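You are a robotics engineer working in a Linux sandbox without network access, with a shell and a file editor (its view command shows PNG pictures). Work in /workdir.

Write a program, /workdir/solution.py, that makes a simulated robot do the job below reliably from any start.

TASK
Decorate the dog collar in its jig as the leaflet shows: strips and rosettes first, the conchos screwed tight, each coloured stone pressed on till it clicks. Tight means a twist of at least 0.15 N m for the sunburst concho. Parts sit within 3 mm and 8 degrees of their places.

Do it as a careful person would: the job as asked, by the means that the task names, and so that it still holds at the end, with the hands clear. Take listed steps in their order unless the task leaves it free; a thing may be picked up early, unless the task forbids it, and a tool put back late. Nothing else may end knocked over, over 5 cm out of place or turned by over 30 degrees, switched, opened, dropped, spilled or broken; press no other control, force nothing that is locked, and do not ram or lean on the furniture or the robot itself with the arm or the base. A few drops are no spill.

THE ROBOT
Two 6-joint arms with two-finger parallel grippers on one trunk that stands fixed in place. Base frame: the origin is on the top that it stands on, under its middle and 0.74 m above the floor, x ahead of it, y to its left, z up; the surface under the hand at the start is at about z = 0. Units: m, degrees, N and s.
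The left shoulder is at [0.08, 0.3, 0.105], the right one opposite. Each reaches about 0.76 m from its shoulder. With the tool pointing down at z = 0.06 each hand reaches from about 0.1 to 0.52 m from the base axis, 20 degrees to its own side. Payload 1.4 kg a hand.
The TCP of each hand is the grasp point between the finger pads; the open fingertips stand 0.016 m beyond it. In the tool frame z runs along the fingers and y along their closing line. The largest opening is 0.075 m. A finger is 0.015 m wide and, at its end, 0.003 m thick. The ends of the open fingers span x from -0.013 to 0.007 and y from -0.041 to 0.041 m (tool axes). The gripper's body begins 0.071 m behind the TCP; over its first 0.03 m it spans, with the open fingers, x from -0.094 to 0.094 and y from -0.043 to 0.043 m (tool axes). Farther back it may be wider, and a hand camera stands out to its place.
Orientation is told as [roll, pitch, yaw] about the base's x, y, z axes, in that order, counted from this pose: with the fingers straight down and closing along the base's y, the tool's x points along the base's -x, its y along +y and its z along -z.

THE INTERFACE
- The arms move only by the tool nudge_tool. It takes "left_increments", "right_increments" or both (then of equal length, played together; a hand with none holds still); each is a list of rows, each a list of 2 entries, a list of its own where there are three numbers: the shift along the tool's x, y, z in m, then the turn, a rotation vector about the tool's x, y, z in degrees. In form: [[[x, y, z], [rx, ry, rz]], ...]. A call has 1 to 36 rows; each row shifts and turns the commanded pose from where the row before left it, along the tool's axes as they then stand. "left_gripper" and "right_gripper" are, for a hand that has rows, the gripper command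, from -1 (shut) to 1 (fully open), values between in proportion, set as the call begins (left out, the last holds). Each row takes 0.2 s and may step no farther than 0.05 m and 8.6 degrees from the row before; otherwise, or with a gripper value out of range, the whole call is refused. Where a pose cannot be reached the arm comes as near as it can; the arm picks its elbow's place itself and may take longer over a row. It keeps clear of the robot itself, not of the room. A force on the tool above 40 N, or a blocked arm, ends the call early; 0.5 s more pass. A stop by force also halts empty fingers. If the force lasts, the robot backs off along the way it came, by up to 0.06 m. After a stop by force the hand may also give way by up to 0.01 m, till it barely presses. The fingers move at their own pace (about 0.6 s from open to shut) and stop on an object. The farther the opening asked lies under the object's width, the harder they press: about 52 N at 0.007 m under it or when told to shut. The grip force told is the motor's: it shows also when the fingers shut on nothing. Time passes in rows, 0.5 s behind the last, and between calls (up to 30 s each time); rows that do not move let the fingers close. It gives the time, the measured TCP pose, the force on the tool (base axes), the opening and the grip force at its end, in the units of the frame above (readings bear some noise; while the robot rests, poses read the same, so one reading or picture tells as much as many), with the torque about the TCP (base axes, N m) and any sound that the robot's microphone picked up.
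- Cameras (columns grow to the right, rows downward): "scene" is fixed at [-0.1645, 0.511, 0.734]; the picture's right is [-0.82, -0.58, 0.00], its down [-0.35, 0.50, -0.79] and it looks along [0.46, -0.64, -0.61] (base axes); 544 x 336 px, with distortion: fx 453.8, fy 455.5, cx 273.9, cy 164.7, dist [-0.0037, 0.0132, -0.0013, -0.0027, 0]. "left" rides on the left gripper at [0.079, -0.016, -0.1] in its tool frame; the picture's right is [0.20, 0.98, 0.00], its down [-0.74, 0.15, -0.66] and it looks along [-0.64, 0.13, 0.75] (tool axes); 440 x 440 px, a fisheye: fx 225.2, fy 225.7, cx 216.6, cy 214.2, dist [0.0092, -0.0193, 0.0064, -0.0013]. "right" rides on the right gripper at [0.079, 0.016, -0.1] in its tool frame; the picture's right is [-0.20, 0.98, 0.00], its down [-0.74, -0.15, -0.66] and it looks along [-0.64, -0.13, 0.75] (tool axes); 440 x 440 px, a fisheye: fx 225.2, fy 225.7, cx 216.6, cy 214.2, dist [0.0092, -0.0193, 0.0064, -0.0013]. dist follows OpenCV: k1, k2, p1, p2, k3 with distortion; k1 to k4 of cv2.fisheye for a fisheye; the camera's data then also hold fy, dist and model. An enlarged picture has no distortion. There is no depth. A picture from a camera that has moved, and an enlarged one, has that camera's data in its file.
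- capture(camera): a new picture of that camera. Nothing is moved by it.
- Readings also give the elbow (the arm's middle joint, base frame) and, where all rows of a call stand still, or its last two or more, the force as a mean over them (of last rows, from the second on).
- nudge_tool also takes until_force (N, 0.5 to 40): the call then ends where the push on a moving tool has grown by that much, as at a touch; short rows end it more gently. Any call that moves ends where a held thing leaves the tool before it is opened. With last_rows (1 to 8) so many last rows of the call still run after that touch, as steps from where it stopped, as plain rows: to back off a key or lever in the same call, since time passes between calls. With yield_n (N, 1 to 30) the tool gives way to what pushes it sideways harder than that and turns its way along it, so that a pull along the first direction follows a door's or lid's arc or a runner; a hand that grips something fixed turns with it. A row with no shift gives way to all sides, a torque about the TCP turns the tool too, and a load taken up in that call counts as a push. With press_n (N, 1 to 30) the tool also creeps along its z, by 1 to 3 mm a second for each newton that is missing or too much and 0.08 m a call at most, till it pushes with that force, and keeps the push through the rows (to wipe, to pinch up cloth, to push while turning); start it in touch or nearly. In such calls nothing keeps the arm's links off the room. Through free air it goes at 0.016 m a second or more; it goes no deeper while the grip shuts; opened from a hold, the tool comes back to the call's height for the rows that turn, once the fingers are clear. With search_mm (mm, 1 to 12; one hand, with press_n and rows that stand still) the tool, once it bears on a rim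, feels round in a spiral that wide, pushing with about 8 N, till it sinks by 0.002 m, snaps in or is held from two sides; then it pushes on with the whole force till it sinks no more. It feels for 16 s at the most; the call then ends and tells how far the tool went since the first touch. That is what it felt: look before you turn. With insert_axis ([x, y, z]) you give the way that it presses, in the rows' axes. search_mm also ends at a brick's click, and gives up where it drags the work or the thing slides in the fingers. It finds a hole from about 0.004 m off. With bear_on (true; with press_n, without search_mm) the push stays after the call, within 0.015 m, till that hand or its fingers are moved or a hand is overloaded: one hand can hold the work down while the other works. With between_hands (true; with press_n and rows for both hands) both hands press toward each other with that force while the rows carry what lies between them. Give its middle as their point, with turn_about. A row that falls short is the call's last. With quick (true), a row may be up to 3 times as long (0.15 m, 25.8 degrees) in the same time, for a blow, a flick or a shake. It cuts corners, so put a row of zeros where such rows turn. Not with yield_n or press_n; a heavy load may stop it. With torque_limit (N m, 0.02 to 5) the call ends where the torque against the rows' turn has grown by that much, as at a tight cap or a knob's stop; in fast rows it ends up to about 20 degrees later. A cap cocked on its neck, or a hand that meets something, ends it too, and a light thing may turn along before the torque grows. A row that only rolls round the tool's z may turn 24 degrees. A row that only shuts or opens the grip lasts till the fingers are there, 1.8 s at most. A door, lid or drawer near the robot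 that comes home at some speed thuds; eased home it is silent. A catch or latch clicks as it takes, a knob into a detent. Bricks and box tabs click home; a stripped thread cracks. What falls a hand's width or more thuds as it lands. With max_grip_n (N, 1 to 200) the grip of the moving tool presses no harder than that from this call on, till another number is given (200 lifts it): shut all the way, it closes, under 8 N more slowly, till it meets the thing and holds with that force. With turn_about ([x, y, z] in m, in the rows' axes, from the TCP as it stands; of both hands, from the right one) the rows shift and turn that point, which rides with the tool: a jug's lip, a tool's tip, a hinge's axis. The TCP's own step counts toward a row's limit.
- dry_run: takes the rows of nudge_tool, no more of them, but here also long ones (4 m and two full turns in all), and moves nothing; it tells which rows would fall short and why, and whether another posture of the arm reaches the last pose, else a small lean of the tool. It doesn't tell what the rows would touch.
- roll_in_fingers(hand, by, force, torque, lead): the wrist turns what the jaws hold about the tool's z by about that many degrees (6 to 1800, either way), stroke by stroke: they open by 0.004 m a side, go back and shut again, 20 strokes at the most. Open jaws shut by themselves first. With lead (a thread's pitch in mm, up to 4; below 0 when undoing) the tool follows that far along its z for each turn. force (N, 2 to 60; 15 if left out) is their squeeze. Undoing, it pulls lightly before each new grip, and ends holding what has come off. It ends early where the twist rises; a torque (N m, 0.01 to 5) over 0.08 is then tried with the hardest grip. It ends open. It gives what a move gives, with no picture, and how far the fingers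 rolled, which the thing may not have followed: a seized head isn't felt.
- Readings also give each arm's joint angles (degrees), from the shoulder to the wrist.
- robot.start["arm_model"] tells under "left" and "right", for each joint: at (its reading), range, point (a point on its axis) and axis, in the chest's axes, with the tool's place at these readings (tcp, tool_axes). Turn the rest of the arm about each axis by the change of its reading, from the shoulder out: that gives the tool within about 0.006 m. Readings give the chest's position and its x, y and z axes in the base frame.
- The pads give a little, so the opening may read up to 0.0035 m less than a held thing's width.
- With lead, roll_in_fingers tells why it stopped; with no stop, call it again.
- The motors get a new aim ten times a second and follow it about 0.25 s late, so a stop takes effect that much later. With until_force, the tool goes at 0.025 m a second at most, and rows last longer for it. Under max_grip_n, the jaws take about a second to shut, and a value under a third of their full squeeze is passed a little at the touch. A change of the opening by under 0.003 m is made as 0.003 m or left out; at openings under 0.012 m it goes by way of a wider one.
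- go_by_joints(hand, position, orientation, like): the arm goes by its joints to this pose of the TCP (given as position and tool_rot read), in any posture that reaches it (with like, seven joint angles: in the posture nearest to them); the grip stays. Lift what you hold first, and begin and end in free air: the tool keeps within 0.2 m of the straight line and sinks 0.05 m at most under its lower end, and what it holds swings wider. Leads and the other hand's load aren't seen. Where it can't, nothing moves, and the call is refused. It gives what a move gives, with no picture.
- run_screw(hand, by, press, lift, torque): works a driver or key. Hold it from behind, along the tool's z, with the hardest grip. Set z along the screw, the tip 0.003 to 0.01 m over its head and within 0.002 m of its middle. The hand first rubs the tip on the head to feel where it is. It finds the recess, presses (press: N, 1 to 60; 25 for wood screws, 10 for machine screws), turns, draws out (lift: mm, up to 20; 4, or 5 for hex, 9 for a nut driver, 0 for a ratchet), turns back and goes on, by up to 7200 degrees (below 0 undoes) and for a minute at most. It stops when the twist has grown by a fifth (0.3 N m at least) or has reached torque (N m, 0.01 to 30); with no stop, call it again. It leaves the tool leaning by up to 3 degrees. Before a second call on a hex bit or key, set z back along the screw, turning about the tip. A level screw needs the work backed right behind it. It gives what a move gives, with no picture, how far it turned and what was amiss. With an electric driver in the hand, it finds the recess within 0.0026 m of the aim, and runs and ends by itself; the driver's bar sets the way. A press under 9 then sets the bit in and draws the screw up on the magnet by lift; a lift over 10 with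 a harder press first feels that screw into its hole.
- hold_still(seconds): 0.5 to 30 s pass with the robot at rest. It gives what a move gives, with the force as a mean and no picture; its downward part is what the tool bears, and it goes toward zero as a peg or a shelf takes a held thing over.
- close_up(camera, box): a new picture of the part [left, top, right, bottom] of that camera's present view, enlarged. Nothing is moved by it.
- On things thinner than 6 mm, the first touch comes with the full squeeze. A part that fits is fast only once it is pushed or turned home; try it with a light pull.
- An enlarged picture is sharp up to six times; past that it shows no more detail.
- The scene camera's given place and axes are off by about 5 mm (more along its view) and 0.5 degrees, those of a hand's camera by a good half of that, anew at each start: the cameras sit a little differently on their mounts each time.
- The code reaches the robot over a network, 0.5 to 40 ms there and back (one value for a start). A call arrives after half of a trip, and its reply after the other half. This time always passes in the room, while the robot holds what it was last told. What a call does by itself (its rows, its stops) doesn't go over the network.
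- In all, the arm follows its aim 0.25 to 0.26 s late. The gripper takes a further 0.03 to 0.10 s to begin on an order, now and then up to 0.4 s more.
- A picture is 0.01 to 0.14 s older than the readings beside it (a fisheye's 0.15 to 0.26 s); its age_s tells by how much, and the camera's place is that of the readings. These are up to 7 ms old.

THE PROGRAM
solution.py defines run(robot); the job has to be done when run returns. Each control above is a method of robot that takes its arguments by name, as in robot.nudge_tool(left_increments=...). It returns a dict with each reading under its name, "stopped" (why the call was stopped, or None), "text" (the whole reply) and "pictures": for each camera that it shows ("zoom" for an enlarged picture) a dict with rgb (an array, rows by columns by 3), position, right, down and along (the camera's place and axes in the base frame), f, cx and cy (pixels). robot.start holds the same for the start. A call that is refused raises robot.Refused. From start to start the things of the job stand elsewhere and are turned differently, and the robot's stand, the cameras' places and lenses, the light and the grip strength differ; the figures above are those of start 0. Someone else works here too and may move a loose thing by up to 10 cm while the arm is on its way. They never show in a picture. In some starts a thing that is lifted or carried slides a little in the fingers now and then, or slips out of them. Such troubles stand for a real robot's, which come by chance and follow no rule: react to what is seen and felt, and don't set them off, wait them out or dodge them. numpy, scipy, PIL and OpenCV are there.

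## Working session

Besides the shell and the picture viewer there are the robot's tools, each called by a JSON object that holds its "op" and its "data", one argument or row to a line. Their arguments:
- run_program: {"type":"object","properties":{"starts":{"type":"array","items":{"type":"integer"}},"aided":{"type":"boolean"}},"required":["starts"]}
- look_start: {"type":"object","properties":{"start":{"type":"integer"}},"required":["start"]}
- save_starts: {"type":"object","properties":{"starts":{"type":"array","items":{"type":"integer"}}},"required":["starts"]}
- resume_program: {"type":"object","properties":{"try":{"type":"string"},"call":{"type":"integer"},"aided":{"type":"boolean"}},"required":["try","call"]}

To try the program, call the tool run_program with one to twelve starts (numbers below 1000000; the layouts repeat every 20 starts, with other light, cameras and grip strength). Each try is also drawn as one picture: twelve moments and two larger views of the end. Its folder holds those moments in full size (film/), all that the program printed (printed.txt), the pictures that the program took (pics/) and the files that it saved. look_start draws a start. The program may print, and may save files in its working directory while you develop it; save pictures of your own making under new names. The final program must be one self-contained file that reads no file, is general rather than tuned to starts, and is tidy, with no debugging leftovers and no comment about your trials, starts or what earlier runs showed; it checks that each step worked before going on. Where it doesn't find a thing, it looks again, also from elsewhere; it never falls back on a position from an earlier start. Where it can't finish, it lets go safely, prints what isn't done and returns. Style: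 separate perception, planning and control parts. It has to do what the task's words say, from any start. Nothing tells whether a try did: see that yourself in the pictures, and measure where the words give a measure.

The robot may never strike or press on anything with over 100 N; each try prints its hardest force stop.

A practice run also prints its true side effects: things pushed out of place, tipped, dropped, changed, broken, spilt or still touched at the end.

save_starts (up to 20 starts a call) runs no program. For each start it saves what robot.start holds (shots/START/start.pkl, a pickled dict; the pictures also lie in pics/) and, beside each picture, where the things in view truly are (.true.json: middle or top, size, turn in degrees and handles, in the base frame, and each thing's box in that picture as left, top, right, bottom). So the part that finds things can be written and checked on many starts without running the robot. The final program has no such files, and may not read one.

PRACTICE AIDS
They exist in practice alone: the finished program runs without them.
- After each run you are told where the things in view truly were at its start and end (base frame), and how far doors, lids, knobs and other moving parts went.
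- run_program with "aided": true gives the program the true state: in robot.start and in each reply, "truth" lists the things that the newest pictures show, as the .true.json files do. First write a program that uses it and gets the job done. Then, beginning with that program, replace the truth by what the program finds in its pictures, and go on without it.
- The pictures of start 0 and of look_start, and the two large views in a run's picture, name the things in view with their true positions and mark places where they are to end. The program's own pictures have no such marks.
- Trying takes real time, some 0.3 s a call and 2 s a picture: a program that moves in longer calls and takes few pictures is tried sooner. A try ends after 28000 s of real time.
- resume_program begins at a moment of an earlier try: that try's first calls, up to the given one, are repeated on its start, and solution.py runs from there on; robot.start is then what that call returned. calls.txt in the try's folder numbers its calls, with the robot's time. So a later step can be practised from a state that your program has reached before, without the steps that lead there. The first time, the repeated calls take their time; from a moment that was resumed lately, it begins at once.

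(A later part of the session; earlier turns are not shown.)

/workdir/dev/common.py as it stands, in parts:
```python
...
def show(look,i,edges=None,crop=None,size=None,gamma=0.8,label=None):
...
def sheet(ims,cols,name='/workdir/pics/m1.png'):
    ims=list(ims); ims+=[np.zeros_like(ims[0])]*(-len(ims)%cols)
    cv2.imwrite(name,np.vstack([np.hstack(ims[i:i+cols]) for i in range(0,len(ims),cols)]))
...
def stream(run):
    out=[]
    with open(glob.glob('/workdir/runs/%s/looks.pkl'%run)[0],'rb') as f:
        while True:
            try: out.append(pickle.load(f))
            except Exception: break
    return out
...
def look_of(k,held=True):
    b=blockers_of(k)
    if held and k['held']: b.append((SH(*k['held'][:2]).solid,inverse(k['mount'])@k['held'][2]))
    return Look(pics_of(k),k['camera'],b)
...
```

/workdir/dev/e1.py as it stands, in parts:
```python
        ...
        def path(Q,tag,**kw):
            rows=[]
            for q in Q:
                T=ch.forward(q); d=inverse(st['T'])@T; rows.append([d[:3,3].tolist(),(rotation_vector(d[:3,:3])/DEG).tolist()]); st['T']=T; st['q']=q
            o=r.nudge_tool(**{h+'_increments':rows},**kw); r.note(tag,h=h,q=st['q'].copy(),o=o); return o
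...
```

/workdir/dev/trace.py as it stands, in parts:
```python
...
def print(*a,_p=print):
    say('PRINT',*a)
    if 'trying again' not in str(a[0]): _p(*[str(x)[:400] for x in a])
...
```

```bash
cd /workdir; sed -n 1,415p src/b_shapes.py | grep -v '^\s*$' | sed -n 75,400p
```

```text
def rectangle(xs, ys, z):
    return np.array([[xs[0], ys[0], z], [xs[1], ys[0], z], [xs[1], ys[1], z], [xs[0], ys[1], z]])
def within(points, box, grown=0.0):
    xs, ys = box[:2]
    return ((points[..., 0] > xs[0] - grown) & (points[..., 0] < xs[1] + grown)
            & (points[..., 1] > ys[0] - grown) & (points[..., 1] < ys[1] + grown))
class Gripper:
    """The hand in the tool's frame. A finger's corners are told from its pad outward."""
    TIP = 16 * MM
    FULL_OPENING = 75 * MM
    PAD_NEAR, PAD_FAR, PAD_SLANT, NAIL, OUTER, KINK, SHANK = np.array([
        [5.5, 0, 16], [-5.0, 0, 16.2], [-20.1, 0, -0.4], [5.5, 1.47, 16.24],
        [5.83, 3.2, 15], [6.0, 7.4, -9.7], [6.14, 13.0, -24.2]]) * MM
    END = np.array([[6, 0, 16.2], [6, 3, 16.2], [-5, 0, 16.2], [-5, 3, 16.2], [6, 0, -10],
                    [6, 7.4, -10], [-29, 0, -10], [-29, 6, -10]]) * MM
    ROOT = np.array([[6, 0, -10], [6, 7.4, -10], [-29, 0, -10], [-29, 6, -10], [8, 0, -72],
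                     [8, 28, -72], [8, 27, -55], [-80, 0, -72], [-80, 20, -72]]) * MM
    BODY = Hull([[x, y, z] for x in (-0.094, 0.02) for y in (-0.06, 0.06) for z in (-0.062, -0.25)])
    PALM = np.array(list(product((-94, 20), (-43, 43), (-71, -101)))) * MM
    CAMERA = np.array(list(product((60, 94), (-38, 38), (-75, -125)))) * MM
    WRIST = np.array([-44, 0, -165]) * MM
    @classmethod
    @lru_cache(maxsize=64)
    def skin(cls, opening):
        """Points on the hand's surface, closest together at the fingertips."""
        def lines(corners, count):
            return np.vstack([np.linspace(*ends, count) for ends in combinations(corners, 2)])
        finger = np.vstack([lines(cls.END[:4], 6), np.linspace(cls.END[:4], cls.END[4:], 10).reshape(-1, 3),
                            lines(cls.ROOT, 4)]) + [0, opening / 2, 0]
        return np.vstack([finger, finger * [1, -1, 1], lines(cls.CAMERA, 4),
                          level_grid((-0.094, 0.025), (-0.043, 0.045), 10.5 * MM, -0.071).reshape(-1, 3)])
    @classmethod
    @lru_cache(maxsize=64)
    def fingers(cls, opening):
        return [Hull((corners + [0, opening / 2, 0]) * [1, side, 1])
                for corners in (cls.END, cls.ROOT) for side in (-1, 1)]
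    @classmethod
    def edges(cls, opening, eye):
        parts = []
        for side in (-1, 1):
            lines = [(cls.OUTER, cls.KINK, [0, 1, 0], 12), (cls.KINK, cls.SHANK, [0, 1, 0], 8),
                     (cls.NAIL - [0, 0.3 * MM, 0], cls.NAIL + [0, 0.3 * MM, 0], UP, 5)]
            if side * eye[1] < opening / 2 - 3 * MM:
                lines += [(cls.PAD_NEAR, cls.PAD_FAR, [0, -1, 0], 8),
                          (cls.PAD_FAR, cls.PAD_SLANT, [0, -1, 0], 12)]
            mirror, out = np.array([1, side, 1]), np.array([0, opening / 2, 0])
            parts += [Edges.line((start + out) * mirror, (end + out) * mirror, outward * mirror,
                                 DARK, count, 0.12) for start, end, outward, count in lines]
        return Edges.join(parts)
def prism_outline(top, bottom, eye):
    """The outline of a prism from the edges of its top and bottom faces."""
    wall_shows = top.facing(eye, top.outward)
    if eye[2] < bottom.points[0, 2]:
        wall_shows = ~wall_shows
    return top[~wall_shows] + bottom[wall_shows]
class Bench:
    """The jig and the board beside it: their spans in x and y, and their tops."""
    JIG = ((-0.0341, 0.0341), (-0.2833, 0.2577), 0.0166)
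    TROUGH = ((-0.020, 0.020), (-0.2713, 0.2457), 0.0166)
    BOARD = ((0.0601, 0.1699), (-0.255, 0.2344), 0.008)
    BUCKLE = ((-0.020, 0.020), (0.185, 0.2457), 0.021)
    PEGS = {(0.085, -0.215): "red", (0.085, 0.075): "teal", (0.085, 0.195): "teal"}
    RESTS = [((0.131, 0.159), (y - 0.004, y + 0.004), 0.016) for y in (-0.215, -0.155, 0.135, 0.195)]
    def __init__(self):
        self.jig = Edges.polygon(rectangle(*self.JIG), BRIGHT, 4 * MM)
        self.foot = Edges.polygon(rectangle(*self.JIG[:2], 0.0), BRIGHT, 4 * MM)
        self.trough = Edges.polygon(rectangle(*self.TROUGH), BRIGHT, 4 * MM, inward=True)
        self.board = Edges.polygon(rectangle(*self.BOARD), WOOD, 4 * MM)
        (xs, ys, top), (inner_xs, inner_ys, _) = self.JIG, self.TROUGH
        boxes = [self.BOARD, *self.RESTS, (inner_xs, inner_ys, Collar.TOP)]
        boxes += [(span, ys, top) for span in zip(xs, inner_xs)]
        boxes += [(xs, span, top) for span in zip(ys, inner_ys)]
        peg = Hull(np.vstack([circle(7 * MM, z, 12) for z in (-0.02, 16 * MM)]))
        peg_pin = Hull(np.vstack([circle(2 * MM, z, 8) for z in (0, 21.5 * MM)]))
        pegs = [pose([x, y, 0]) for x, y in self.PEGS]
        self.floors = [Hull.box(*box) for box in boxes] + [peg.moved(at) for at in pegs]
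        self.spikes = [peg_pin.moved(at) for at in pegs] + [Hull.box(*self.BUCKLE)]
    def edges(self, eye):
        towards = eye - self.jig.points
        wall = (towards * self.jig.outward).sum(1) / towards[:, 2]
        return (self.jig[(wall < 0) | (wall > 0.35)] + self.foot[wall > 0.35] + self.board
                + self.trough[~self.trough.facing(eye, self.trough.outward)])
    @classmethod
    def height(cls, points, grown=0.0):
        return np.select([within(points, cls.JIG, grown), within(points, cls.BOARD, grown)],
                         [cls.JIG[2], cls.BOARD[2]], 0.0)
    @classmethod
    def paint(cls, points):
        """The rough colours of the bench seen from above, with the rosettes on their pegs."""
        places = [np.linalg.norm(points[..., :2] - peg, axis=-1) < 0.017 for peg in cls.PEGS]
        places += [within(points, box) for box in (cls.TROUGH, cls.JIG, cls.BOARD)]
        colours = [PALETTE[name] for name in (*cls.PEGS.values(), "leather", "white", "board")]
        return np.select([place[..., None] for place in places], np.array(colours),
                         np.array(PALETTE["table"])).astype(np.float32)
class Pin:
    """A pin or post on the collar; above its neck it is chamfered."""
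    def __init__(self, y, radius, neck, top, colour):
        self.y, self.radius, self.neck, self.top, self.colour = y, radius, neck, top, colour
        self.solid = Hull(np.vstack([circle(radius, z, 8) for z in (0, top)]) + [0, y, 0])
    def edges(self, eye):
        eye = eye - [0, self.y, 0]
        foot, neck = (Edges.ring(self.radius, z, self.colour, 16) for z in (Collar.TOP, self.neck))
        nearness = foot.outward @ unit(eye * [1, 1, 0])
        edges = (Edges.flanks(self.radius, Collar.TOP, self.neck, eye, self.colour, 6)
                 + foot[nearness > 0.3] + neck[(nearness < -0.1) & (nearness > -0.8)])
        return edges.moved(pose([0, self.y, 0]))
class Collar:
    """The strap in the jig, with its pins, posts and two rows of stitches."""
    TOP = 14.3 * MM
    PIN = (1.96 * MM, 20.0 * MM, 22.2 * MM, np.array([-0.25, 1.0, -1.0]))
    POST = (2.54 * MM, 20.95 * MM, 22.8 * MM, TINTS["silver"])
    PINS = (-0.160, -0.128, -0.096, 0.096, 0.128, 0.160)
    POSTS = (-0.054, 0.0, 0.054)
    def __init__(self):
        self.pins = ([Pin(y, *self.PIN) for y in self.PINS]
                     + [Pin(y, *self.POST) for y in self.POSTS])
        self.stitches = Edges.seams(16.47 * MM, (1.55 + 4.01 * np.arange(-52, 45)) * MM, 14.35 * MM,
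                                    0.39 * MM, 1.49 * MM, np.array([-0.3, 0.6, 0.6]))
    def pin_edges(self, eye):
        return Edges.join([pin.edges(eye) for pin in self.pins])
class Stone:
    """A brass cup with a coloured dome.
    Every part's frame has z up from its underside. RADIUS is half the width that the
    fingers grip, WAIST the height of the middle of that wall and SPAN half the length.
    PLAY is its room on the pin, YAW its turn there, and period the turn after which it
    looks the same.
    """
    name = "stone"
    COLOURS = ("red", "blue", "white")
    RADIUS, BEZEL, SHOULDER, HEIGHT = 8 * MM, 7.15 * MM, 7.78 * MM, 12.15 * MM
    DOME, DOME_CENTRE, HOLE = 6.89 * MM, 7.72 * MM, 2.4 * MM
    WAIST, SPAN, PLAY, YAW, period = 3.6 * MM, RADIUS, 0.4 * MM, 0.0, 0.0
    def __init__(self, colour):
        self.colour = colour
        self.semi_axes = np.array([self.DOME, self.DOME, self.HEIGHT - self.DOME_CENTRE])
        rings = [circle(np.cos(a), np.sin(a), 16) for a in np.linspace(0, 1.4, 5)]
        self.dome = Hull(np.vstack(rings) * self.semi_axes + self.DOME_CENTRE * UP)
        self.cup = Hull(np.vstack([circle(self.RADIUS, z, 24) for z in (0, self.BEZEL)]))
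        self.solid = Hull(np.vstack([self.cup.corners, self.dome.corners]))
    def dome_edges(self, eye):
        centre, tint = self.DOME_CENTRE * UP, TINTS[self.colour]
        scaled = (eye - centre) / self.semi_axes
        near = 1 / np.linalg.norm(scaled)
        rim = Edges.ring(np.sqrt(1 - near ** 2), near, tint, 48)
        rim = rim.moved(pose(axes=turn_onto(UP, scaled)))
        rim = Edges(centre + rim.points * self.semi_axes, rim.along * self.semi_axes,
                    unit(rim.outward / self.semi_axes), tint)
        rise = (self.SHOULDER - self.DOME_CENTRE) / self.semi_axes[2]
        foot = Edges.ring(self.DOME * np.sqrt(1 - rise ** 2), self.SHOULDER, tint, 48)
        foot = foot[foot.facing(eye, (foot.points - centre) / self.semi_axes ** 2)]
        edges = rim[rim.points[:, 2] > self.SHOULDER] + foot
        return edges[~self.cup.hides(eye, edges.points, -0.1 * MM)]
    def edges(self, eye):
        bezel = Edges.ring(self.RADIUS, self.BEZEL, BRASS, 40)
        base = Edges.ring(self.RADIUS, 0.0, BRASS, 40)
        wall = bezel.facing(eye, bezel.outward)
        cup = Edges.flanks(self.RADIUS, 0.0, self.BEZEL, eye, BRASS, 5)
        if eye[2] > 0:
            cup += base[wall] + bezel[~wall] + Edges(bezel.points, bezel.along, -UP, WOOD)[wall]
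        else:
            cup += (Edges.ring(self.RADIUS, 0.0, np.array([0.5, 0.5, -1.0]), 40)
                    + Edges.ring(self.HOLE, 0.0, WOOD, 16, inward=True))
        hidden = self.dome.hides(eye, cup.points, 0.3 * MM * (eye[2] > 0))
        return self.dome_edges(eye) + cup[~hidden]
    outline = edges
class Concho:
    """A silver disc with twelve dark rays on its shallow dome."""
    name = "concho"
    RADIUS, SHOULDER, HEIGHT, HOLE = 13.5 * MM, 7.6 * MM, 11 * MM, 2.5 * MM
    RAY = (2.69 * MM, 8.23 * MM, 11.81 * MM, 0.83 * MM)
    RAY_HEIGHTS = (11.13 * MM, 10.12 * MM, 8.47 * MM)
    WAIST, SPAN, PLAY, YAW, period = 3.8 * MM, RADIUS, 0.2 * MM, 0.0, np.pi / 6
    def __init__(self, colour="silver"):
        self.colour = colour
        self.solid = Hull(np.vstack([circle(self.RADIUS, 0, 24), circle(4 * MM, self.HEIGHT, 8),
                                     circle(self.RADIUS, self.SHOULDER, 24)]))
        (inner, middle, outer, width), heights = self.RAY, self.RAY_HEIGHTS
        ray = Edges.join([Edges.line([end, 0.15 * side * width, z], [middle, side * width, heights[1]],
                                     [0, side, 0], DARK, 2, 0.3)
                          for end, z in ((inner, heights[0]), (outer, heights[2]))
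                          for side in (-1, 1)])
        self.rays = Edges.join([ray.moved(pose(axes=rotation(k * self.period * UP)))
                                for k in range(12)])
    def outline(self, eye):
        return Edges.ring(self.RADIUS, self.SHOULDER * (eye[2] > 0), TINTS["silver"], 72)
    def edges(self, eye):
        hole = Edges.ring(self.HOLE, 0.0, TINTS["silver"], 16, inward=True)
        return self.outline(eye) + (self.rays if eye[2] > 0 else hole)
class Rosette:
    """A leather disc with sixteen scallops."""
    name = "rosette"
    RADIUS, SCALLOP, HEIGHT, HOLE = 18.27 * MM, 1.55 * MM, 3 * MM, 2.95 * MM
    WAIST, SPAN, PLAY, YAW, period = 1.5 * MM, RADIUS, 0.5 * MM, np.pi / 16, np.pi / 8
    def __init__(self, colour):
        self.colour = colour
        self.solid = Hull(np.vstack([circle(self.RADIUS, z, 16) for z in (0, self.HEIGHT)]))
        angles = (np.arange(16)[:, None] + np.linspace(-0.34, 0.34, 5)).ravel() * self.period
        points, ahead = self.border(angles), self.border(angles + 1e-4)
        along = unit(ahead - points)
        self.bottom = Edges(points, along, np.cross(along, UP), TINTS[colour])
        self.top = self.bottom.moved(pose(self.HEIGHT * UP))
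    def border(self, angles):
        radii = self.RADIUS - self.SCALLOP * (1 - np.abs(np.cos(8 * angles)))
        return np.c_[radii * np.cos(angles), radii * np.sin(angles), 0 * angles]
    def edges(self, eye):
        hole = Edges.ring(self.HOLE, self.HEIGHT * (eye[2] > 0), TINTS[self.colour], 16, True)
        edges = prism_outline(self.top, self.bottom, eye)
        clear = np.abs((unit(eye * [1, 1, 0]) * unit(edges.points * [1, 1, 0])).sum(1)) > 0.35
        return edges[clear | (np.abs(edges.points[:, 2] - self.HEIGHT * (eye[2] > 0)) < 1e-6)] + hole
class Strip:
    """A black leather strip along y with pointed ends and three holes."""
    name = "strip"
    RADIUS, SIDE, POINT, HEIGHT = 12.86 * MM, 40.8 * MM, 49.15 * MM, 3 * MM
    HOLE, PITCH = 2.96 * MM, 32 * MM
    WAIST, SPAN, PLAY, YAW, period = 1.5 * MM, POINT, 1 * MM, 0.0, np.pi
    def __init__(self, colour="black"):
        self.colour = colour
        half = np.array([[self.RADIUS, -self.SIDE, 0], [self.RADIUS, self.SIDE, 0],
                         [0, self.POINT, 0]])
        self.bottom = Edges.polygon(np.vstack([half, -half]), DARK, 2 * MM)
        self.top = self.bottom.moved(pose(self.HEIGHT * UP))
        self.solid = Hull(np.vstack([half, -half, half + self.HEIGHT * UP, self.HEIGHT * UP - half]))
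        self.holes = [Edges.join([Edges.ring(self.HOLE, z, DARK, 10, True).moved(pose([0, y, 0]))
                                  for y in (-self.PITCH, 0, self.PITCH)]) for z in (self.HEIGHT, 0)]
        self.stitches = Edges.seams(10.8 * MM, 4.01 * MM * np.arange(-9.5, 10), self.HEIGHT,
                                    0.39 * MM, 1.49 * MM, 2 * BRIGHT)
    def outline(self, eye):
        return prism_outline(self.top, self.bottom, eye)
    def edges(self, eye):
        holes = prism_outline(*self.holes, eye)
        across = np.abs((unit((eye - holes.points) * [1, 1, 0]) * holes.outward).sum(1))
        return self.outline(eye) + holes[across > 0.6] + self.stitches
@dataclass(eq=False)
class Seat:
    """The place of one part on the collar: over the pin at y, with its underside at height."""
    shape: object
    y: float
    height: float
    base: object = None
    @property
    def frame(self):
        """The seated part's pose on the collar."""
        return pose([0, self.y, self.height], rotation(self.shape.YAW * UP))
    @property
    def entry(self):
        """The height of the top of the pin or post."""
        return (Collar.POST if self.y in Collar.POSTS else Collar.PIN)[2]
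    def __str__(self):
        return f"the {self.shape.colour} {self.shape.name} {self.y / MM:+.0f} mm from the middle"
def leaflet_steps():
    """The seats in the leaflet's order: strips, rosettes, conchos, then the stones."""
    upper = Collar.TOP + 2.8 * MM
    strips = {side: Seat(Strip(), side * 0.128, Collar.TOP) for side in (1, -1)}
    rosettes = [Seat(Rosette(colour), y, Collar.TOP)
                for y, colour in zip(Collar.POSTS[::-1], ("teal", "red", "teal"))]
    conchos = [Seat(Concho(), rosette.y, upper, rosette) for rosette in rosettes]
    stones = [Seat(Stone(colour), y, upper, strips[np.sign(y)]) for y, colour
              in zip(Collar.PINS[::-1], ("blue", "red", "white", "white", "red", "blue"))]
    return [*strips.values(), *rosettes, *conchos, *stones]
```

```bash
cd /workdir/dev; cat > v1.py <<'E'
from common import *
# usage: v1.py RUN n1 n2 ... : the enlarged (or wide, with a 'w' suffix) pictures
A=stream(sys.argv[1]); ims=[]
for a in sys.argv[2:]:
    w=a.endswith('w'); n=int(a.rstrip('w')); k=min(A,key=lambda k:abs(k['n']-n)); l=look_of(k)
    ims.append(show(l,0 if w else -1,size=400,gamma=0.6,label='%d'%k['n']))
sheet(ims,min(3,len(ims)))
E
python3 v1.py 021_start80 102 106 111 120 129 133; python3 - <<'E'
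import sys; sys.path.insert(0,'/workdir/dev')
from common import *
A=stream('021_start80')
for k in A:
    if k['n'] in (102,106,111,120,133,150):
        print(k['n'],[(t['centre'],t.get('yaw'),t.get('tilt')) for t in k['truth'] if 'strip' in t['name'] and t['centre'][1]<-0.1])
E
```

```text
102 [([0.189, -0.23, 0.027], -90.0, 1)]
106 [([0.191, -0.231, 0.023], -90.0, 1)]
111 [([0.193, -0.23, 0.021], -91.0, 30)]
120 [([0.193, -0.23, 0.021], -91.0, 30)]
133 [([0.193, -0.23, 0.021], -91.0, 30)]
150 [([0.193, -0.23, 0.021], -91.0, 30)]
```

View /workdir/pics/m1.png

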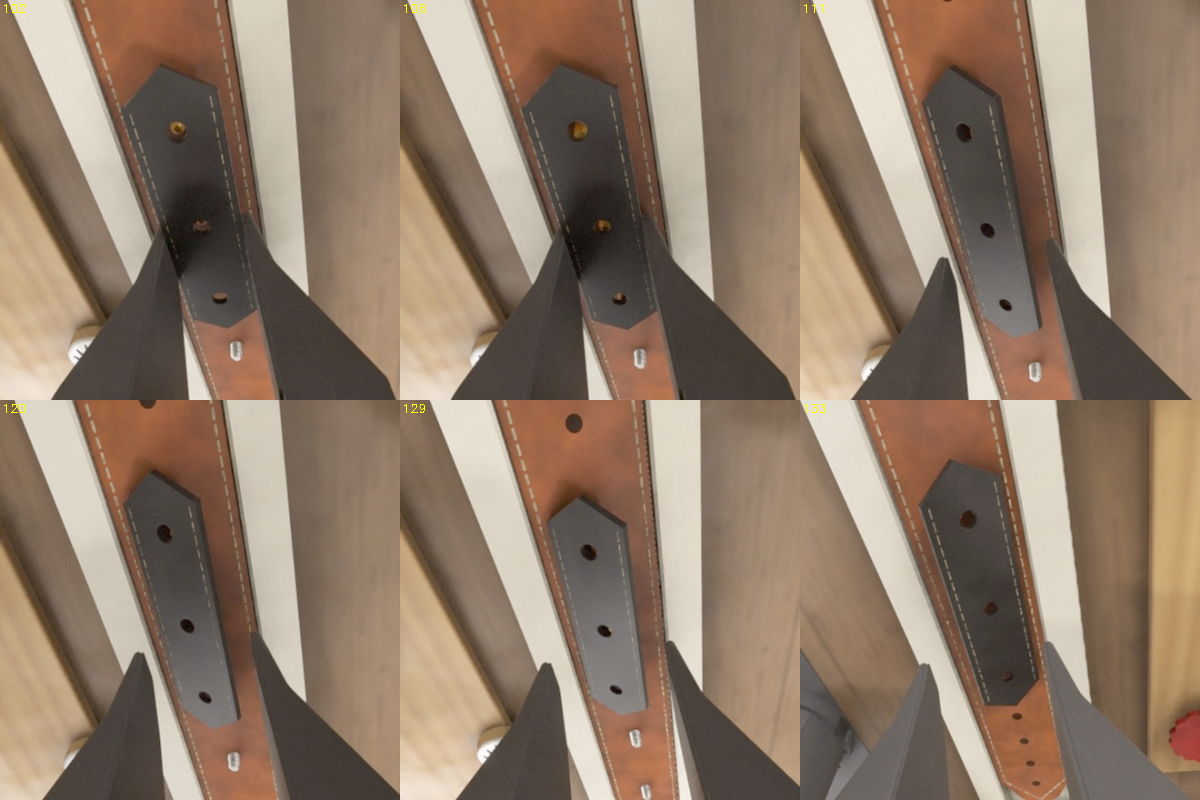

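```bash
cd /workdir/runs; awk '$1>=172 && $1<=243' 021_start81/verbose.txt | cut -c1-150 | grep -v "discover.*None" | grep -v -E "PRINT|collar|held firm"; echo; awk '$1>=565 && $1<=612' 021_start81/verbose.txt | cut -c1-170 | grep -v "discover.*None" | grep -v -E "PRINT|collar"; echo;  awk '$1>=728 && $1<=736' 021_start81/verbose.txt | cut -c1-170 | grep -v "discover.*None"
```

```text
172   discover stone [ 110.3 -330.5] white stone [ 111.6 -333.7    0.0] t0 0.78
172 GRASP rosette 0.0 ('right', 'red rosette [  79.8 -205.4   15.7] t26', '[  77.1 -199.3   29.7] [-66 -26   0]', 0.0465, 1.6) 0.2s
173   travel r 3 [  77.1 -199.3   54.7] [-66 -26   0] err [-1.3  0.3  2.2]
176   look r [-0.4  0.4  1.5  0.2  0.1  0.1] 0.90
176   discover rosette [  79.6 -204.8] red rosette [  81.0 -207.6   14.9] t24 0.55
176   refresh True red rosette [  81.0 -207.6   14.9] t24
176 GRASP rosette 0.0 ('right', 'red rosette [  81.0 -207.6   14.9] t24', '[  78.7 -202.8   29.4] [-64 -20   0]', 0.0465, 1.4) 0.2s
178   settle [-0.4 -0.7 -2.0  0.1  0.0  0.1] F [-0.4  0.0 -0.6] q [6, 6, 84, -81, 5, -27] [-13, -12, -50, 45, -9, 9]
180   look r [-0.5  0.7  0.1  0.0 -0.1  0.2] 0.88
180   discover rosette [  80.8 -207.1] red rosette [  80.8 -207.5   14.9] t24 0.55
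180   refresh True red rosette [  80.8 -207.5   14.9] t24
182   glide [ 0.0 -0.1 -0.4 -0.2  0.1 -0.1] F [-0.3 -0.9 -0.8] q [17, 31, 40, -32, 20, 4] [-13, -12, -50, 45, -9, 9]
184   shut 15 0.0348 14.1
186   travel r 3 [-0.3  0.2 52.4] [-23   3   0] err [1.8 0.8 4.7]
188   look r [ 2.0 -2.3 -3.1 -0.6  0.0 -0.2] 0.89
188   PART at [ 3.2 -1.7 39.1] tilt 5.7
191   settle [-0.3  0.1  0.3 -0.2  0.0  0.1] F [-0.4 -0.2  0.0] q [15, 35, 9, -13, 13, -6] [-10, -29, -24, 30, -6, 8]
193   look r [-0.2  0.7 -0.7 -0.0 -0.1  0.1] 0.92
193   PART at [-0.5  0.7 24.8] tilt 1.3
195   glide [ 0.1  0.7  1.4  0.1  0.0 -0.3] F [-0.2  0.0 -0.6] q [11, 18, 9, -19, -4, 20] [-10, -29, -24, 30, -6, 8]
197   look r [-0.3  0.4 -0.0  0.0 -0.0  0.1] 0.92
197   PART at [-0.3  1.1 20.7] tilt 0.4
198   glide [-0.6  0.3  4.1  0.3  0.3 -0.0] F [-1.4 -1.4  0.1] q [3, -4, -9, 27, -35, -14] [-10, -29, -24, 30, -6, 8]
202   look r [ 0.2  0.6 -0.8  0.0 -0.2 -0.0] 0.91
202   on rosette None 0.33
202 TROUBLE the red rosette +0 mm from the middle doesn't sit yet
206   JUMP r [-0.4 -0.4 -3.5]
207   look r [ 0.2  0.4 -0.2 -0.0 -0.2 -0.1] 0.91
207 GRASP rosette 0.0 ('right', 'red rosette [-0.0  0.5 13.9] t0', '[-0.0  0.5 30.8] [15  0  0]', 0.0465, 2.7) 0.9s
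208   travel r 3 [-0.0  0.5 55.8] [15  0  0] err [-0.9  0.1  6.2]
211   look r [-0.1 -0.9  0.9 -0.3  0.7 -0.3] 0.87
211   refresh True red rosette [-2.3  2.3 21.5] t24
214 GRASP rosette 0.0 ('right', 'red rosette [-2.3  2.3 21.5] t24', '[-6.6  5.5 36.1] [-37 -20   0]', 0.0465, 1.7) 0.1s
215   travel r 3 [-6.6  5.5 61.1] [-37 -20   0] err [-0.8  0.2 -1.6]
218   look r [-1.3 -0.2 -0.6  0.3  0.1  0.2] 0.82
218   discover rosette [-2.8  2.6] red rosette [-1.6  1.1 20.9] t21 0.57
218   refresh True red rosette [-1.6  1.1 20.9] t21
219 GRASP rosette 0.0 ('right', 'red rosette [-1.6  1.1 20.9] t21', '[-6.2  3.7 35.5] [-29 -20   0]', 0.0465, 1.5) 0.1s
221   settle [-0.8 -1.7 -0.9 -0.4  0.0 -0.1] F [-1.1 -1.8 -1.4] q [8, 11, 20, 18, 18, 20] [-4, -12, -6, -5, -11, -11]
223   look r [-0.8  0.6  0.3  0.1 -0.1  0.2] 0.87
223   discover rosette [-2.0  1.3] red rosette [-1.2  1.1 20.9] t20 0.54
223   refresh True red rosette [-1.2  1.1 20.9] t20
225   glide [ 0.1 -0.2  0.2  0.2 -0.1 -0.1] F [ 0.6 -0.6 -1.0] q [2, -8, 32, -17, 12, 15] [-4, -12, -6, -5, -11, -11]
227   shut 15 0.0342 13.6
229   travel r 3 [-0.1  0.5 52.6] [-29   0   0] err [ 0.9 -1.2 -0.3]
231   look r [ 0.6 -0.3  0.8 -0.1 -0.4  0.1] 0.90
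231   PART at [ 1.4 -1.4 38.1] tilt 5.5
233   settle [ 0.3  0.4 -0.4  0.1 -0.1  0.1] F [0.0 0.0 0.2] q [3, 9, 24, -27, 13, 16] [-3, -7, -23, 17, -12, -20]
235   look r [ 1.2 -1.1 -1.0  0.1  0.1 -0.1] 0.89
235   PART at [ 1.5 -0.6 24.1] tilt 0.7
236   glide [ 0.9 -0.6 -0.2  0.1 -0.1 -0.0] F [0.0 0.3 0.1] q [-10, -3, 40, -35, 20, 12] [-3, -7, -23, 17, -12, -20]
238   look r [-0.7 -0.2  0.2 -0.2  0.0  0.1] 0.92
238   PART at [ 0.2 -0.7 18.6] tilt 0.5
239   glide [-0.4  0.6  1.3  0.1  0.2 -0.1] F [ 1.2  1.0 -0.9] q [4, 1, 6, 3, -9, 27] [-3, -7, -23, 17, -12, -20]
243   look r [ 0.4 -0.1 -0.7  0.1 -0.1 -0.0] 0.90
243   on rosette [ 0.2  0.2 -0.9 -0.0  0.2 -0.1] 0.80
243 DONE the red rosette +0 mm from the middle t=512 real=587
243 GRASP rosette -0.054 ('left', 'teal rosette [ 86.4 194.6  16.0] t0', '[ 86.5 194.7  31.5] [30  0  0]', 0.0465, 0.9) 0.2s

569   look r [ 0.2 -0.0  0.1  0.0 -0.0 -0.0] 0.93
569   on concho [ 0.1 -0.1  1.7  0.0 -0.4 17.1] 0.71
570   settle [ 0.2 -0.3 -1.1 -0.1 -0.2  0.2] F [-0.8 -1.4  0.3] q [4, 27, 52, -79, 31, -14] [-1, -28, -33, 50, -17, 5]
572   shut 25 0.0255 20.7
575   stroke h=18.8 [-7, 6, 5] 0.0255
580   look r [-0.1 -0.3  0.2 -0.0 -0.0  0.0] 0.94
580   on concho [ 0.2 -0.1  1.3  0.1 -0.3 17.0] 0.74
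581   settle [-0.3 -0.6 -1.1 -0.1 -0.4  0.1] F [-1.1  1.0 -0.1] q [23, 12, 88, -101, 61, 5] [-10, -22, -50, 50, -35, 1]
583   shut 25 0.0255 20.8
586   stroke h=18.4 [-4, 10, 5] 0.0255
588 STOPPED stopped in row 26 (right hand): the arm was blocked (hand on something outside); the commanded pose is now the measured one time: 1390.3
588 TROUBLE the right hand was stopped: stopped in row 26 (right hand): the arm was blocked (hand on something outside); the commanded pose is now the measured one
592   JUMP r [ 0.5 -0.1 -6.3]
593   look r [ 2.9  1.8 -2.3 -0.0  0.7 -0.2] 0.88
594 GRASP concho -0.054 None 0.1s
595   travel r 3 [  55.0 -115.0  150.0] [ 0 -3  0] err [-0.3  2.2 -7.3]
596   look r [-2.4  1.9  1.8  0.1  0.1  0.2] 0.94
597   discover concho [  2.5 -51.9] silver concho [  1.3 -54.5  14.3] t0 0.78
597 GRASP concho -0.054 ('right', 'silver concho [  1.3 -54.5  14.3] t0', '[  1.3 -54.6  35.3] [0 0 0]', 0.037, 1.9) 0.8s
598   travel r 3 [  1.3 -54.6  60.3] [0 0 0] err [ 2.4 -0.1  6.3]
601   look r [ 2.6 -2.7 -0.4 -0.2  0.0 -0.3] 0.90
601   refresh True silver concho [  0.7 -55.3  18.4] t0
605 GRASP concho -0.054 ('right', 'silver concho [  0.7 -55.3  18.4] t0', '[  0.7 -55.3  37.4] [0 0 0]', 0.037, 0.1) 0.2s
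607   settle [-0.3 -0.8 -0.8 -0.2  0.0  0.1] F [-0.5  0.3 -0.1] q [0, 13, 22, -5, 3, -11] [0, -12, -11, 3, 0, 4]
609   look r [-0.5  0.3 -0.2  0.1  0.3  0.1] 0.89
609   refresh True silver concho [  0.5 -55.6  18.4] t0
611   glide [-0.6 -0.1  0.9  0.0  0.0  0.3] F [0.1 0.2 0.0] q [6, 1, 6, 13, -5, -25] [0, -12, -11, 3, 0, 4]

728   look l [ 0.8 -0.3 -0.7 -0.0 -0.1  0.2] 0.91
728   collar [-0.0  1.2  0.0 -0.0 -0.4 -0.0] 0.69
728   on stone [ 0.4  0.2 -0.3  0.7  0.3  0.0] 0.67
728 DONE the red stone +128 mm from the middle t=1712 real=2167
728 GRASP stone 0.096 ('left', 'white stone [187.5 -99.5   0.0] t0', '[ 186.2 -100.3   18.1] [30 -6  0]', 0.026, 4.6) 0.7s
729 TROUBLE the left hand fell short of its goal
729 PRINT the white stone +96 mm from the middle: the left hand fell short of its goal; trying again
733   JUMP l [ 2.6 -1.9  1.4]
734   look l [-2.2 -0.2  1.2 -0.1 -0.0 -0.2] 1.00
735   discover stone [142.6 130.3] white stone [142.8 124.3  11.1] t23 0.43
735 GRASP stone 0.096 ('right', 'white stone [ 111.6 -333.7    0.0] t0', '[ 111.6 -333.7   18.2] [-15   0   0]', 0.026, 1.2) 0.3s
736   travel l 3 [ 12.0 249.0 140.0] [0 0 0] err [ 5.4  0.4 -1.6]
```

```bash
cd /workdir/runs; sed -n '584,592p' 021_start81/calls.txt | cut -c1-260; awk '$1>=330 && $1<=352' 021_start63/verbose.txt | cut -c1-150 | grep -v "discover.*None" | grep -v -E "PRINT"; awk '$1>=420 && $1<=437' 021_start63/verbose.txt | cut -c1-150 | grep -v "discover.*None" | grep -v -E "PRINT|collar"
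```

```text
584 1376.3 s nudge_tool
585 1382.1 s nudge_tool
586 1383.0 s nudge_tool
587 1384.8 s nudge_tool
588 1390.3 s nudge_tool
589 1391.9 s nudge_tool
590 1398.2 s nudge_tool
591 1401.0 s nudge_tool
592 1401.7 s go_by_joints
330   travel r 3 [ 1.5 -4.1 57.2] [169   0   0] err [0.0 2.1 3.7]
332   look r [-1.5 -2.7  1.2 -0.3  0.1 -0.1] 0.93
332   held firm 0.77 [-0.3 -0.2 -0.3 -0.0 -1.1  0.6] [-2.4 -0.2 18.5]
332   collar [-0.3 -3.5  0.5  0.3 -0.4 -0.1] 0.79
332   PART at [-1.8 -0.3 43.2] tilt 1.1
332   on rosette [-0.5 -0.1 -0.4 -4.3 -1.9 -0.8] 0.67
335   settle [ 0.2  0.4 -0.2 -0.1  0.0 -0.2] F [-0.4 -0.4  0.1] q [53, 53, -31, 21, -25, 53] [-49, -34, 22, -21, 28, -39]
337   look r [-0.5  0.5 -0.6 -0.1  0.1  0.2] 0.90
337   held firm 0.67 [-0.0  0.0 -0.0 -0.0 -0.1  0.1] [-2.5 -0.2 18.5]
337   collar [-0.2 -3.4  0.6  0.1 -0.4 -0.1] 0.74
337   PART at [-0.5  0.6 24.3] tilt 0.2
338   glide [ 1.4  2.2  2.1  0.4 -0.2  0.0] F [0.2 0.4 0.9] q [48, 35, -69, 22, -27, 37] [-49, -34, 22, -21, 28, -39]
340   look r [0.1 0.4 0.2 0.1 0.0 0.0] 0.90
340   held firm 0.76 [-0.1  0.0 -0.0 -0.2 -1.0  0.1] [-2.6 -0.1 18.4]
340   collar [-0.1 -3.3  0.6  0.0 -0.4 -0.1] 0.71
340   PART at [ 1.3  2.5 21.2] tilt 0.7
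342   swirl [ 0.8  3.2  1.9  0.6 -0.2  0.2] F [ 0.4  0.7 -0.2] q [61, 25, -60, 3, -44, 35] [-49, -34, 22, -21, 28, -39]
344   look r [ 0.2  0.1 -0.1 -0.1  0.0 -0.0] 0.90
344   held firm 0.74 [ 0.0 -0.0  0.0  0.1 -0.3 -0.2] [-2.6 -0.1 18.4]
344   collar [-0.1 -2.9  0.6  0.0 -0.4 -0.1] 0.76
344   PART at [ 1.0  3.1 21.2] tilt 0.8
346   swirl [ 0.9  2.8  2.2  0.6 -0.1 -0.2] F [-0.3  0.5  0.2] q [52, 29, -70, 14, -47, 63] [-49, -34, 22, -21, 28, -39]
348   look r [-0.1  0.4 -0.3 -0.0 -0.0 -0.0] 0.90
348   held firm 0.73 [ 0.0 -0.0  0.0 -0.3  0.1  0.3] [-2.6 -0.1 18.4]
348   collar [-0.1 -2.5  0.4  0.0 -0.4 -0.0] 0.73
348   PART at [ 0.9  3.0 21.3] tilt 0.7
350   swirl [ 1.7  2.1  1.7  0.4 -0.4 -0.2] F [0.5 0.0 1.7] q [52, 36, -56, -2, -11, 62] [-49, -34, 22, -21, 28, -39]
352   look r [-0.1  0.6  0.3  0.0 -0.0  0.1] 0.90
352   held firm 0.77 [ 0.0  0.0 -0.0 -0.2  0.0 -0.0] [-2.6 -0.1 18.4]
352   collar [-0.0 -2.2  0.4  0.0 -0.4 -0.0] 0.69
352   PART at [ 1.8  2.5 21.3] tilt 0.9
352 TROUBLE the concho didn't find its pin
423   look r [ 0.3  0.5  0.1 -0.0  0.1 -0.1] 0.88
423   on concho [  0.1  -0.1   1.8   0.2  -0.0 -11.0] 0.70
424   settle [ 0.2  0.5 -1.0  0.1 -0.1  0.1] F [0.3 0.0 1.0] q [-29, 38, 60, -84, -5, -43] [32, -37, -45, 50, 7, 41]
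426   shut 25 0.026 25.7
429   stroke h=18.9 [2, 7, 2] 0.0259
431 STOPPED stopped in row 28 (right hand): the arm was blocked (hand on something outside); the commanded pose is now the measured one time: 1042.5
431 TROUBLE the right hand was stopped: stopped in row 28 (right hand): the arm was blocked (hand on something outside); the commanded pose is now the
435   JUMP r [-1.6 -1.1 -3.9]
436   look r [ 1.6 -0.9 -1.5 -0.2  0.3  0.1] 0.92
```

```bash
cd /workdir; sed -n 95,223p src/a_base.py | grep -v '^\s*$'; grep -n "class ArmModel" -A75 src/c_picture.py | cut -d- -f2- | grep -v '^\s*$'
```

```text
def wrapped(angle, period=2 * np.pi):
    return (angle + period / 2) % period - period / 2
def circle(radius, height, count, phase=0.0):
    angles = phase + np.arange(count) * 2 * np.pi / count
    return np.c_[radius * np.cos(angles), radius * np.sin(angles), np.full(count, height)]
def level_grid(xs, ys, spacing, height):
    x, y = np.meshgrid(np.arange(*xs, spacing), np.arange(*ys, spacing), indexing="ij")
    return np.stack([x, y, np.full(x.shape, height)], -1)
def spread(shift, turn):
    """A diagonal covariance of a twist from its standard deviations."""
    return np.diag(np.r_[np.broadcast_to(shift, 3), np.broadcast_to(turn, 3)] ** 2)
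class Chain:
    """The forward and inverse kinematics of one arm, as its readings tell them."""
    JOINTS = [0, 1, 3, 4, 5, 6]
    def __init__(self, start, hand):
        model = start["arm_model"][hand]
        chest = np.array([0.0, 0.0, start["chest position"][2]])
        self.rest = np.array(model["at"])[self.JOINTS] * DEG
        self.limits = np.array(model["range"])[self.JOINTS] * DEG
        self.points = np.array(model["point"])[self.JOINTS] + chest
        self.axes = unit(np.array(model["axis"])[self.JOINTS])
        self.tool = pose(model["tcp"] + chest, squared(model["tool_axes"]))
    def solve(self, joints):
        """The tool's pose, and the axis and a point on the axis of each joint."""
        turn, shift = np.eye(3), np.zeros(3)
        axes, points = np.empty((6, 3)), np.empty((6, 3))
        for i, angle in enumerate(joints - self.rest):
            axes[i], points[i] = turn @ self.axes[i], turn @ self.points[i] + shift
            turn = turn @ rotation(self.axes[i] * angle)
            shift = points[i] - turn @ self.points[i]
        return pose(shift, turn) @ self.tool, axes, points
    def forward(self, joints):
        return self.solve(joints)[0]
    def jacobian(self, joints):
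        tool, axes, points = self.solve(joints)
        return np.vstack([np.cross(axes, tool[:3, 3] - points).T, axes.T])
    def guess(self, goal):
        """An elbow-up posture that faces the goal."""
        reach = goal[:2, 3] - self.points[0, :2]
        heading = np.arctan2(reach[1], reach[0])
        roll = wrapped(yaw_of(goal @ pose(axes=TOOL_DOWN)) - heading)
        signs = np.sign(self.axes[:, 2])
        return np.array([heading * signs[0], 0.5, 1.6, 1.0, np.pi / 2, roll * signs[5]])
    def backward(self, goal, joints=None):
        """The joint angles that reach the goal, or None; the limits are not checked."""
        joints = np.array(self.guess(goal) if joints is None else joints)
        for _ in range(25):
            tool, axes, points = self.solve(joints)
            error = np.r_[goal[:3, 3] - tool[:3, 3],
                          cv2.Rodrigues(goal[:3, :3] @ tool[:3, :3].T)[0].ravel()]
            if np.abs(error).max() < 2e-5:
                return joints
            jacobian = np.vstack([np.cross(axes, tool[:3, 3] - points).T, axes.T])
            step = np.linalg.solve(jacobian.T @ jacobian + 1e-6 * np.eye(6), jacobian.T @ error)
            joints += step * min(1.0, 0.5 / np.abs(step).max())
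        return None
    def margin(self, joints):
        """How far the posture keeps from the nearest joint limit."""
        return min((joints - self.limits[:, 0]).min(), (self.limits[:, 1] - joints).min())
    def ramp(self, start, end, stride=0.03, turn=6 * DEG):
        """Postures from one to another, with the tool's place on a straight line."""
        first, last = self.forward(start), self.forward(end)
        shift = last[:3, 3] - first[:3, 3]
        count = int(max(np.linalg.norm(shift) / stride, np.abs(end - start).max() / turn,
                        np.linalg.norm(difference(last, first)[3:]) / turn)) + 1
        postures = []
        for share in np.arange(1, count + 1) / count:
            between = start + share * (end - start)
            frame = self.forward(between)
            frame[:3, 3] = first[:3, 3] + share * shift
            straight = self.backward(frame, between)
            fits = straight is not None and self.margin(straight) > 0
            postures.append(straight if fits else between)
        return postures
class Hull:
    """A convex solid."""
    def __init__(self, corners):
        self.corners = np.asarray(corners, float)
        planes = np.unique(ConvexHull(self.corners).equations.round(7), axis=0)
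        self.normals, self.offsets = planes[:, :3], planes[:, 3]
    @staticmethod
    def box(xs, ys, top, bottom=-0.02):
        return Hull([[x, y, z] for x in xs for y in ys for z in (bottom, top)])
    @property
    def top(self):
        return self.corners[:, 2].max()
    def moved(self, frame):
        hull = copy(self)
        hull.corners, hull.normals = apply(frame, self.corners), self.normals @ frame[:3, :3].T
        hull.offsets = self.offsets - hull.normals @ frame[:3, 3]
        return hull
    def distance(self, points):
        """At most the distance of each point from the solid; below zero inside it."""
        return (points @ self.normals.T + self.offsets).max(axis=1)
    def hides(self, eye, points, margin=0.0):
        """Whether the solid, grown by the margin, lies between the eye and each point."""
        height = self.normals @ eye + self.offsets - margin
        rate = (points - eye) @ self.normals.T
        crossing = -height / np.where(np.abs(rate) < 1e-12, 1e-12, rate)
        enters = np.where(rate < 0, crossing, 0).max(axis=1)
        leaves = np.where(rate >= 0, crossing, 1).min(axis=1)
        return np.maximum(enters, 0) < np.minimum(leaves, 1)
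238:class ArmModel:
    """Where the tool and its camera truly are for given joint readings, learnt from looks.
    The unknowns are an offset of each joint, a shift of the arm's foot, a turn of the
    tool and the sag of shoulder and elbow. What the newest look shows beyond them is
    kept as a correction.
    """
    DOUBT = np.r_[np.array([2, 1, 1, 4, 4, 4]) * DEG, 0.02, 0.03, 0.012, np.full(3, 0.3 * DEG),
                  np.full(2, 1.5 * DEG)]
    ROUGHNESS = spread(0.7 * MM, 0.15 * DEG)
    def __init__(self, chain, base, mount):
        self.chain, self.base, self.mount = chain, base, mount
        self.values, self.covariance = np.zeros(len(self.DOUBT)), np.diag(self.DOUBT ** 2)
        self.correction = np.eye(4)
        self.sightings = []
    def levers(self, joints):
        tool, _, points = self.chain.solve(joints)
        return np.linalg.norm(tool[:2, 3] - points[1:3, :2], axis=1) - 0.25
    def offsets(self, joints):
        return self.values[:6] + np.r_[0, self.values[12:] * self.levers(joints), 0, 0, 0]
    def plain(self, joints):
        return (shifted(self.base, self.values[6:9])
                @ self.chain.forward(joints + self.offsets(joints))
                @ pose(axes=rotation(self.values[9:12])))
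    def tool(self, joints):
        return self.correction @ self.plain(joints)
    def joints_for(self, tool, near=None):
        goal = (inverse(self.correction @ shifted(self.base, self.values[6:9])) @ tool
                @ pose(axes=rotation(-self.values[9:12])))
        true = self.chain.backward(goal, None if near is None else near + self.values[:6])
        return None if true is None else true - self.offsets(true - self.values[:6])
    def jacobian(self, joints):
        """How the tool's twist in the bench frame follows the joints."""
        return np.kron(np.eye(2), self.base[:3, :3]) @ self.chain.jacobian(joints + self.values[:6])
    def sensitivity(self, joints):
        by_joints = self.jacobian(joints)
        by_turn = np.vstack([np.zeros((3, 3)), self.plain(joints)[:3, :3]])
        return np.c_[by_joints, np.eye(6, 3), by_turn, by_joints[:, 1:3] * self.levers(joints)]
    def uncertainty(self, joints):
        slopes = self.sensitivity(joints)
        return slopes @ self.covariance @ slopes.T + self.ROUGHNESS
    def learn(self, joints, camera, information):
        """Takes in where a look found the camera, with that finding's information."""
        weight = np.linalg.inv(np.linalg.inv(information + np.linalg.inv(spread(0.05, 0.2)))
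                               + self.ROUGHNESS)
        self.sightings = [old for old in self.sightings[-80:]
                          if np.abs(old[0] - joints).max() > 4 * DEG] + [(joints, camera, weight)]
        for _ in range(3 if len(self.sightings) < 8 else 1):
            normal, pull = np.diag(self.DOUBT ** -2.0), -self.values / self.DOUBT ** 2
            for posture, seen, weight in self.sightings:
                slopes = self.sensitivity(posture)
                error = difference(seen @ inverse(self.mount), self.plain(posture))
                if len(self.sightings) > 6:
                    weight = weight / (1 + error @ weight @ error / 30)
                normal, pull = normal + slopes.T @ weight @ slopes, pull + slopes.T @ weight @ error
            self.covariance = np.linalg.inv(normal)
            self.values = self.values + self.covariance @ pull
        self.correction = camera @ inverse(self.mount) @ inverse(self.plain(joints))
def slide_bench(look, doubt):
    """The shift of the bench along its length that best matches its colours."""
    picture = look.pictures[0]
    points = level_grid((-0.032, 0.168), (-0.42, 0.4), 4 * MM, 0.0).reshape(-1, 3)
    points[:, 2] = Bench.height(points * [1, 0, 0])
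```

```bash
cd /workdir/runs; awk '$1>=140 && $1<=480' 021_start63/verbose.txt | grep -E " q \[|JUMP|travel|stroke" | sed -E 's/ F \[[^]]*\]//; s/\] \[[-0-9, ]*\]$/]/; s/(settle|glide|swirl) \[[^]]*\]/\1/; s/ +/ /g; s/,//g' | cut -c1-70 | paste - - | column -t -s$'\t' | cut -c1-150
```

```text
bash: column: command not found
```

```bash
cd /workdir/runs; awk '$1>=140 && $1<=480' 021_start63/verbose.txt | grep -E " q \[|JUMP|travel|stroke" | sed -E 's/ F \[[^]]*\]//; s/\] \[[-0-9, ]*\]$/]/; s/(settle|glide|swirl) \[[^]]*\] q/\1/; s/ +/ /g; s/,//g; s/stroke.*/stroke/; s/travel (.) . \[[^]]*\] (\[[^]]*\]).*/T\1 \2/; s/JUMP (.).*/JUMP/' | paste -sd'|' | cut -c1-5000
```

```text
141 Tr [-15 0 0]|146 settle [60 14 -9 35 18 46]|150 glide [46 -1 2 -3 -2 26]|154 Tr [-15 -1 0]|159 settle [41 34 -24 7 18 31]|163 glide [36 46 -43 4 3 29]|166 glide [24 43 -48 23 2 26]|171 Tr [15 0 0]|176 settle [18 69 -112 58 1 9]|179 glide [22 72 -113 91 7 1]|183 Tr [-30 0 0]|188 settle [27 54 -21 18 3 27]|192 glide [19 39 -23 8 -5 8]|195 glide [15 27 -33 -10 -21 12]|200 Tr [0 0 0]|206 settle [10 62 -55 22 -6 5]|210 glide [22 67 -69 30 3 5]|214 Tr [172 0 0]|219 settle [-26 51 -22 0 -7 -61]|222 glide [-29 47 -40 37 -23 -22]|227 stroke|232 settle [-30 45 -41 16 -18 -55]|237 stroke|243 settle [-14 46 -42 6 -20 -6]|248 stroke|254 settle [8 38 -42 15 -14 9]|259 stroke|265 settle [34 24 -50 57 -13 18]|270 stroke|276 settle [32 43 -58 52 -20 34]|295 stroke|301 settle [58 31 -54 31 -15 44]|312 stroke|317 Tr [0 0 0]|322 settle [43 -4 49 14 -14 31]|326 glide [34 -19 46 25 5 31]|330 Tr [169 0 0]|335 settle [53 53 -31 21 -25 53]|338 glide [48 35 -69 22 -27 37]|342 swirl [61 25 -60 3 -44 35]|346 swirl [52 29 -70 14 -47 63]|350 swirl [52 36 -56 -2 -11 62]|355 JUMP|356 Tr [146 0 0]|360 glide [-10 0 -8 -3 1 -16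]|369 Tr [0 0 0]|375 settle [-7 44 11 -27 7 -9]|379 glide [-6 45 3 -39 13 -17]|383 Tr [174 0 0]|388 settle [-28 32 45 -38 5 -56]|392 glide [-24 -3 36 -6 -24 -41]|397 stroke|402 settle [-50 56 23 -27 -20 -69]|407 stroke|413 settle [-34 34 39 -47 -7 -26]|418 stroke|424 settle [-29 38 60 -84 -5 -43]|429 stroke|435 JUMP|439 Tr [60 0 0]|444 settle [6 13 -22 7 10 -19]|448 glide [2 19 -18 4 -2 8]|452 Tr [171 0 0]|457 settle [44 -9 -73 14 60 40]|461 glide [88 -85 -167 130 94 99]|465 swirl [61 -92 -160 110 92 87]|469 swirl [84 -78 -161 118 94 90]|473 swirl [81 -77 -135 83 136 67]|478 JUMP|479 Tr [148 6 0]
```

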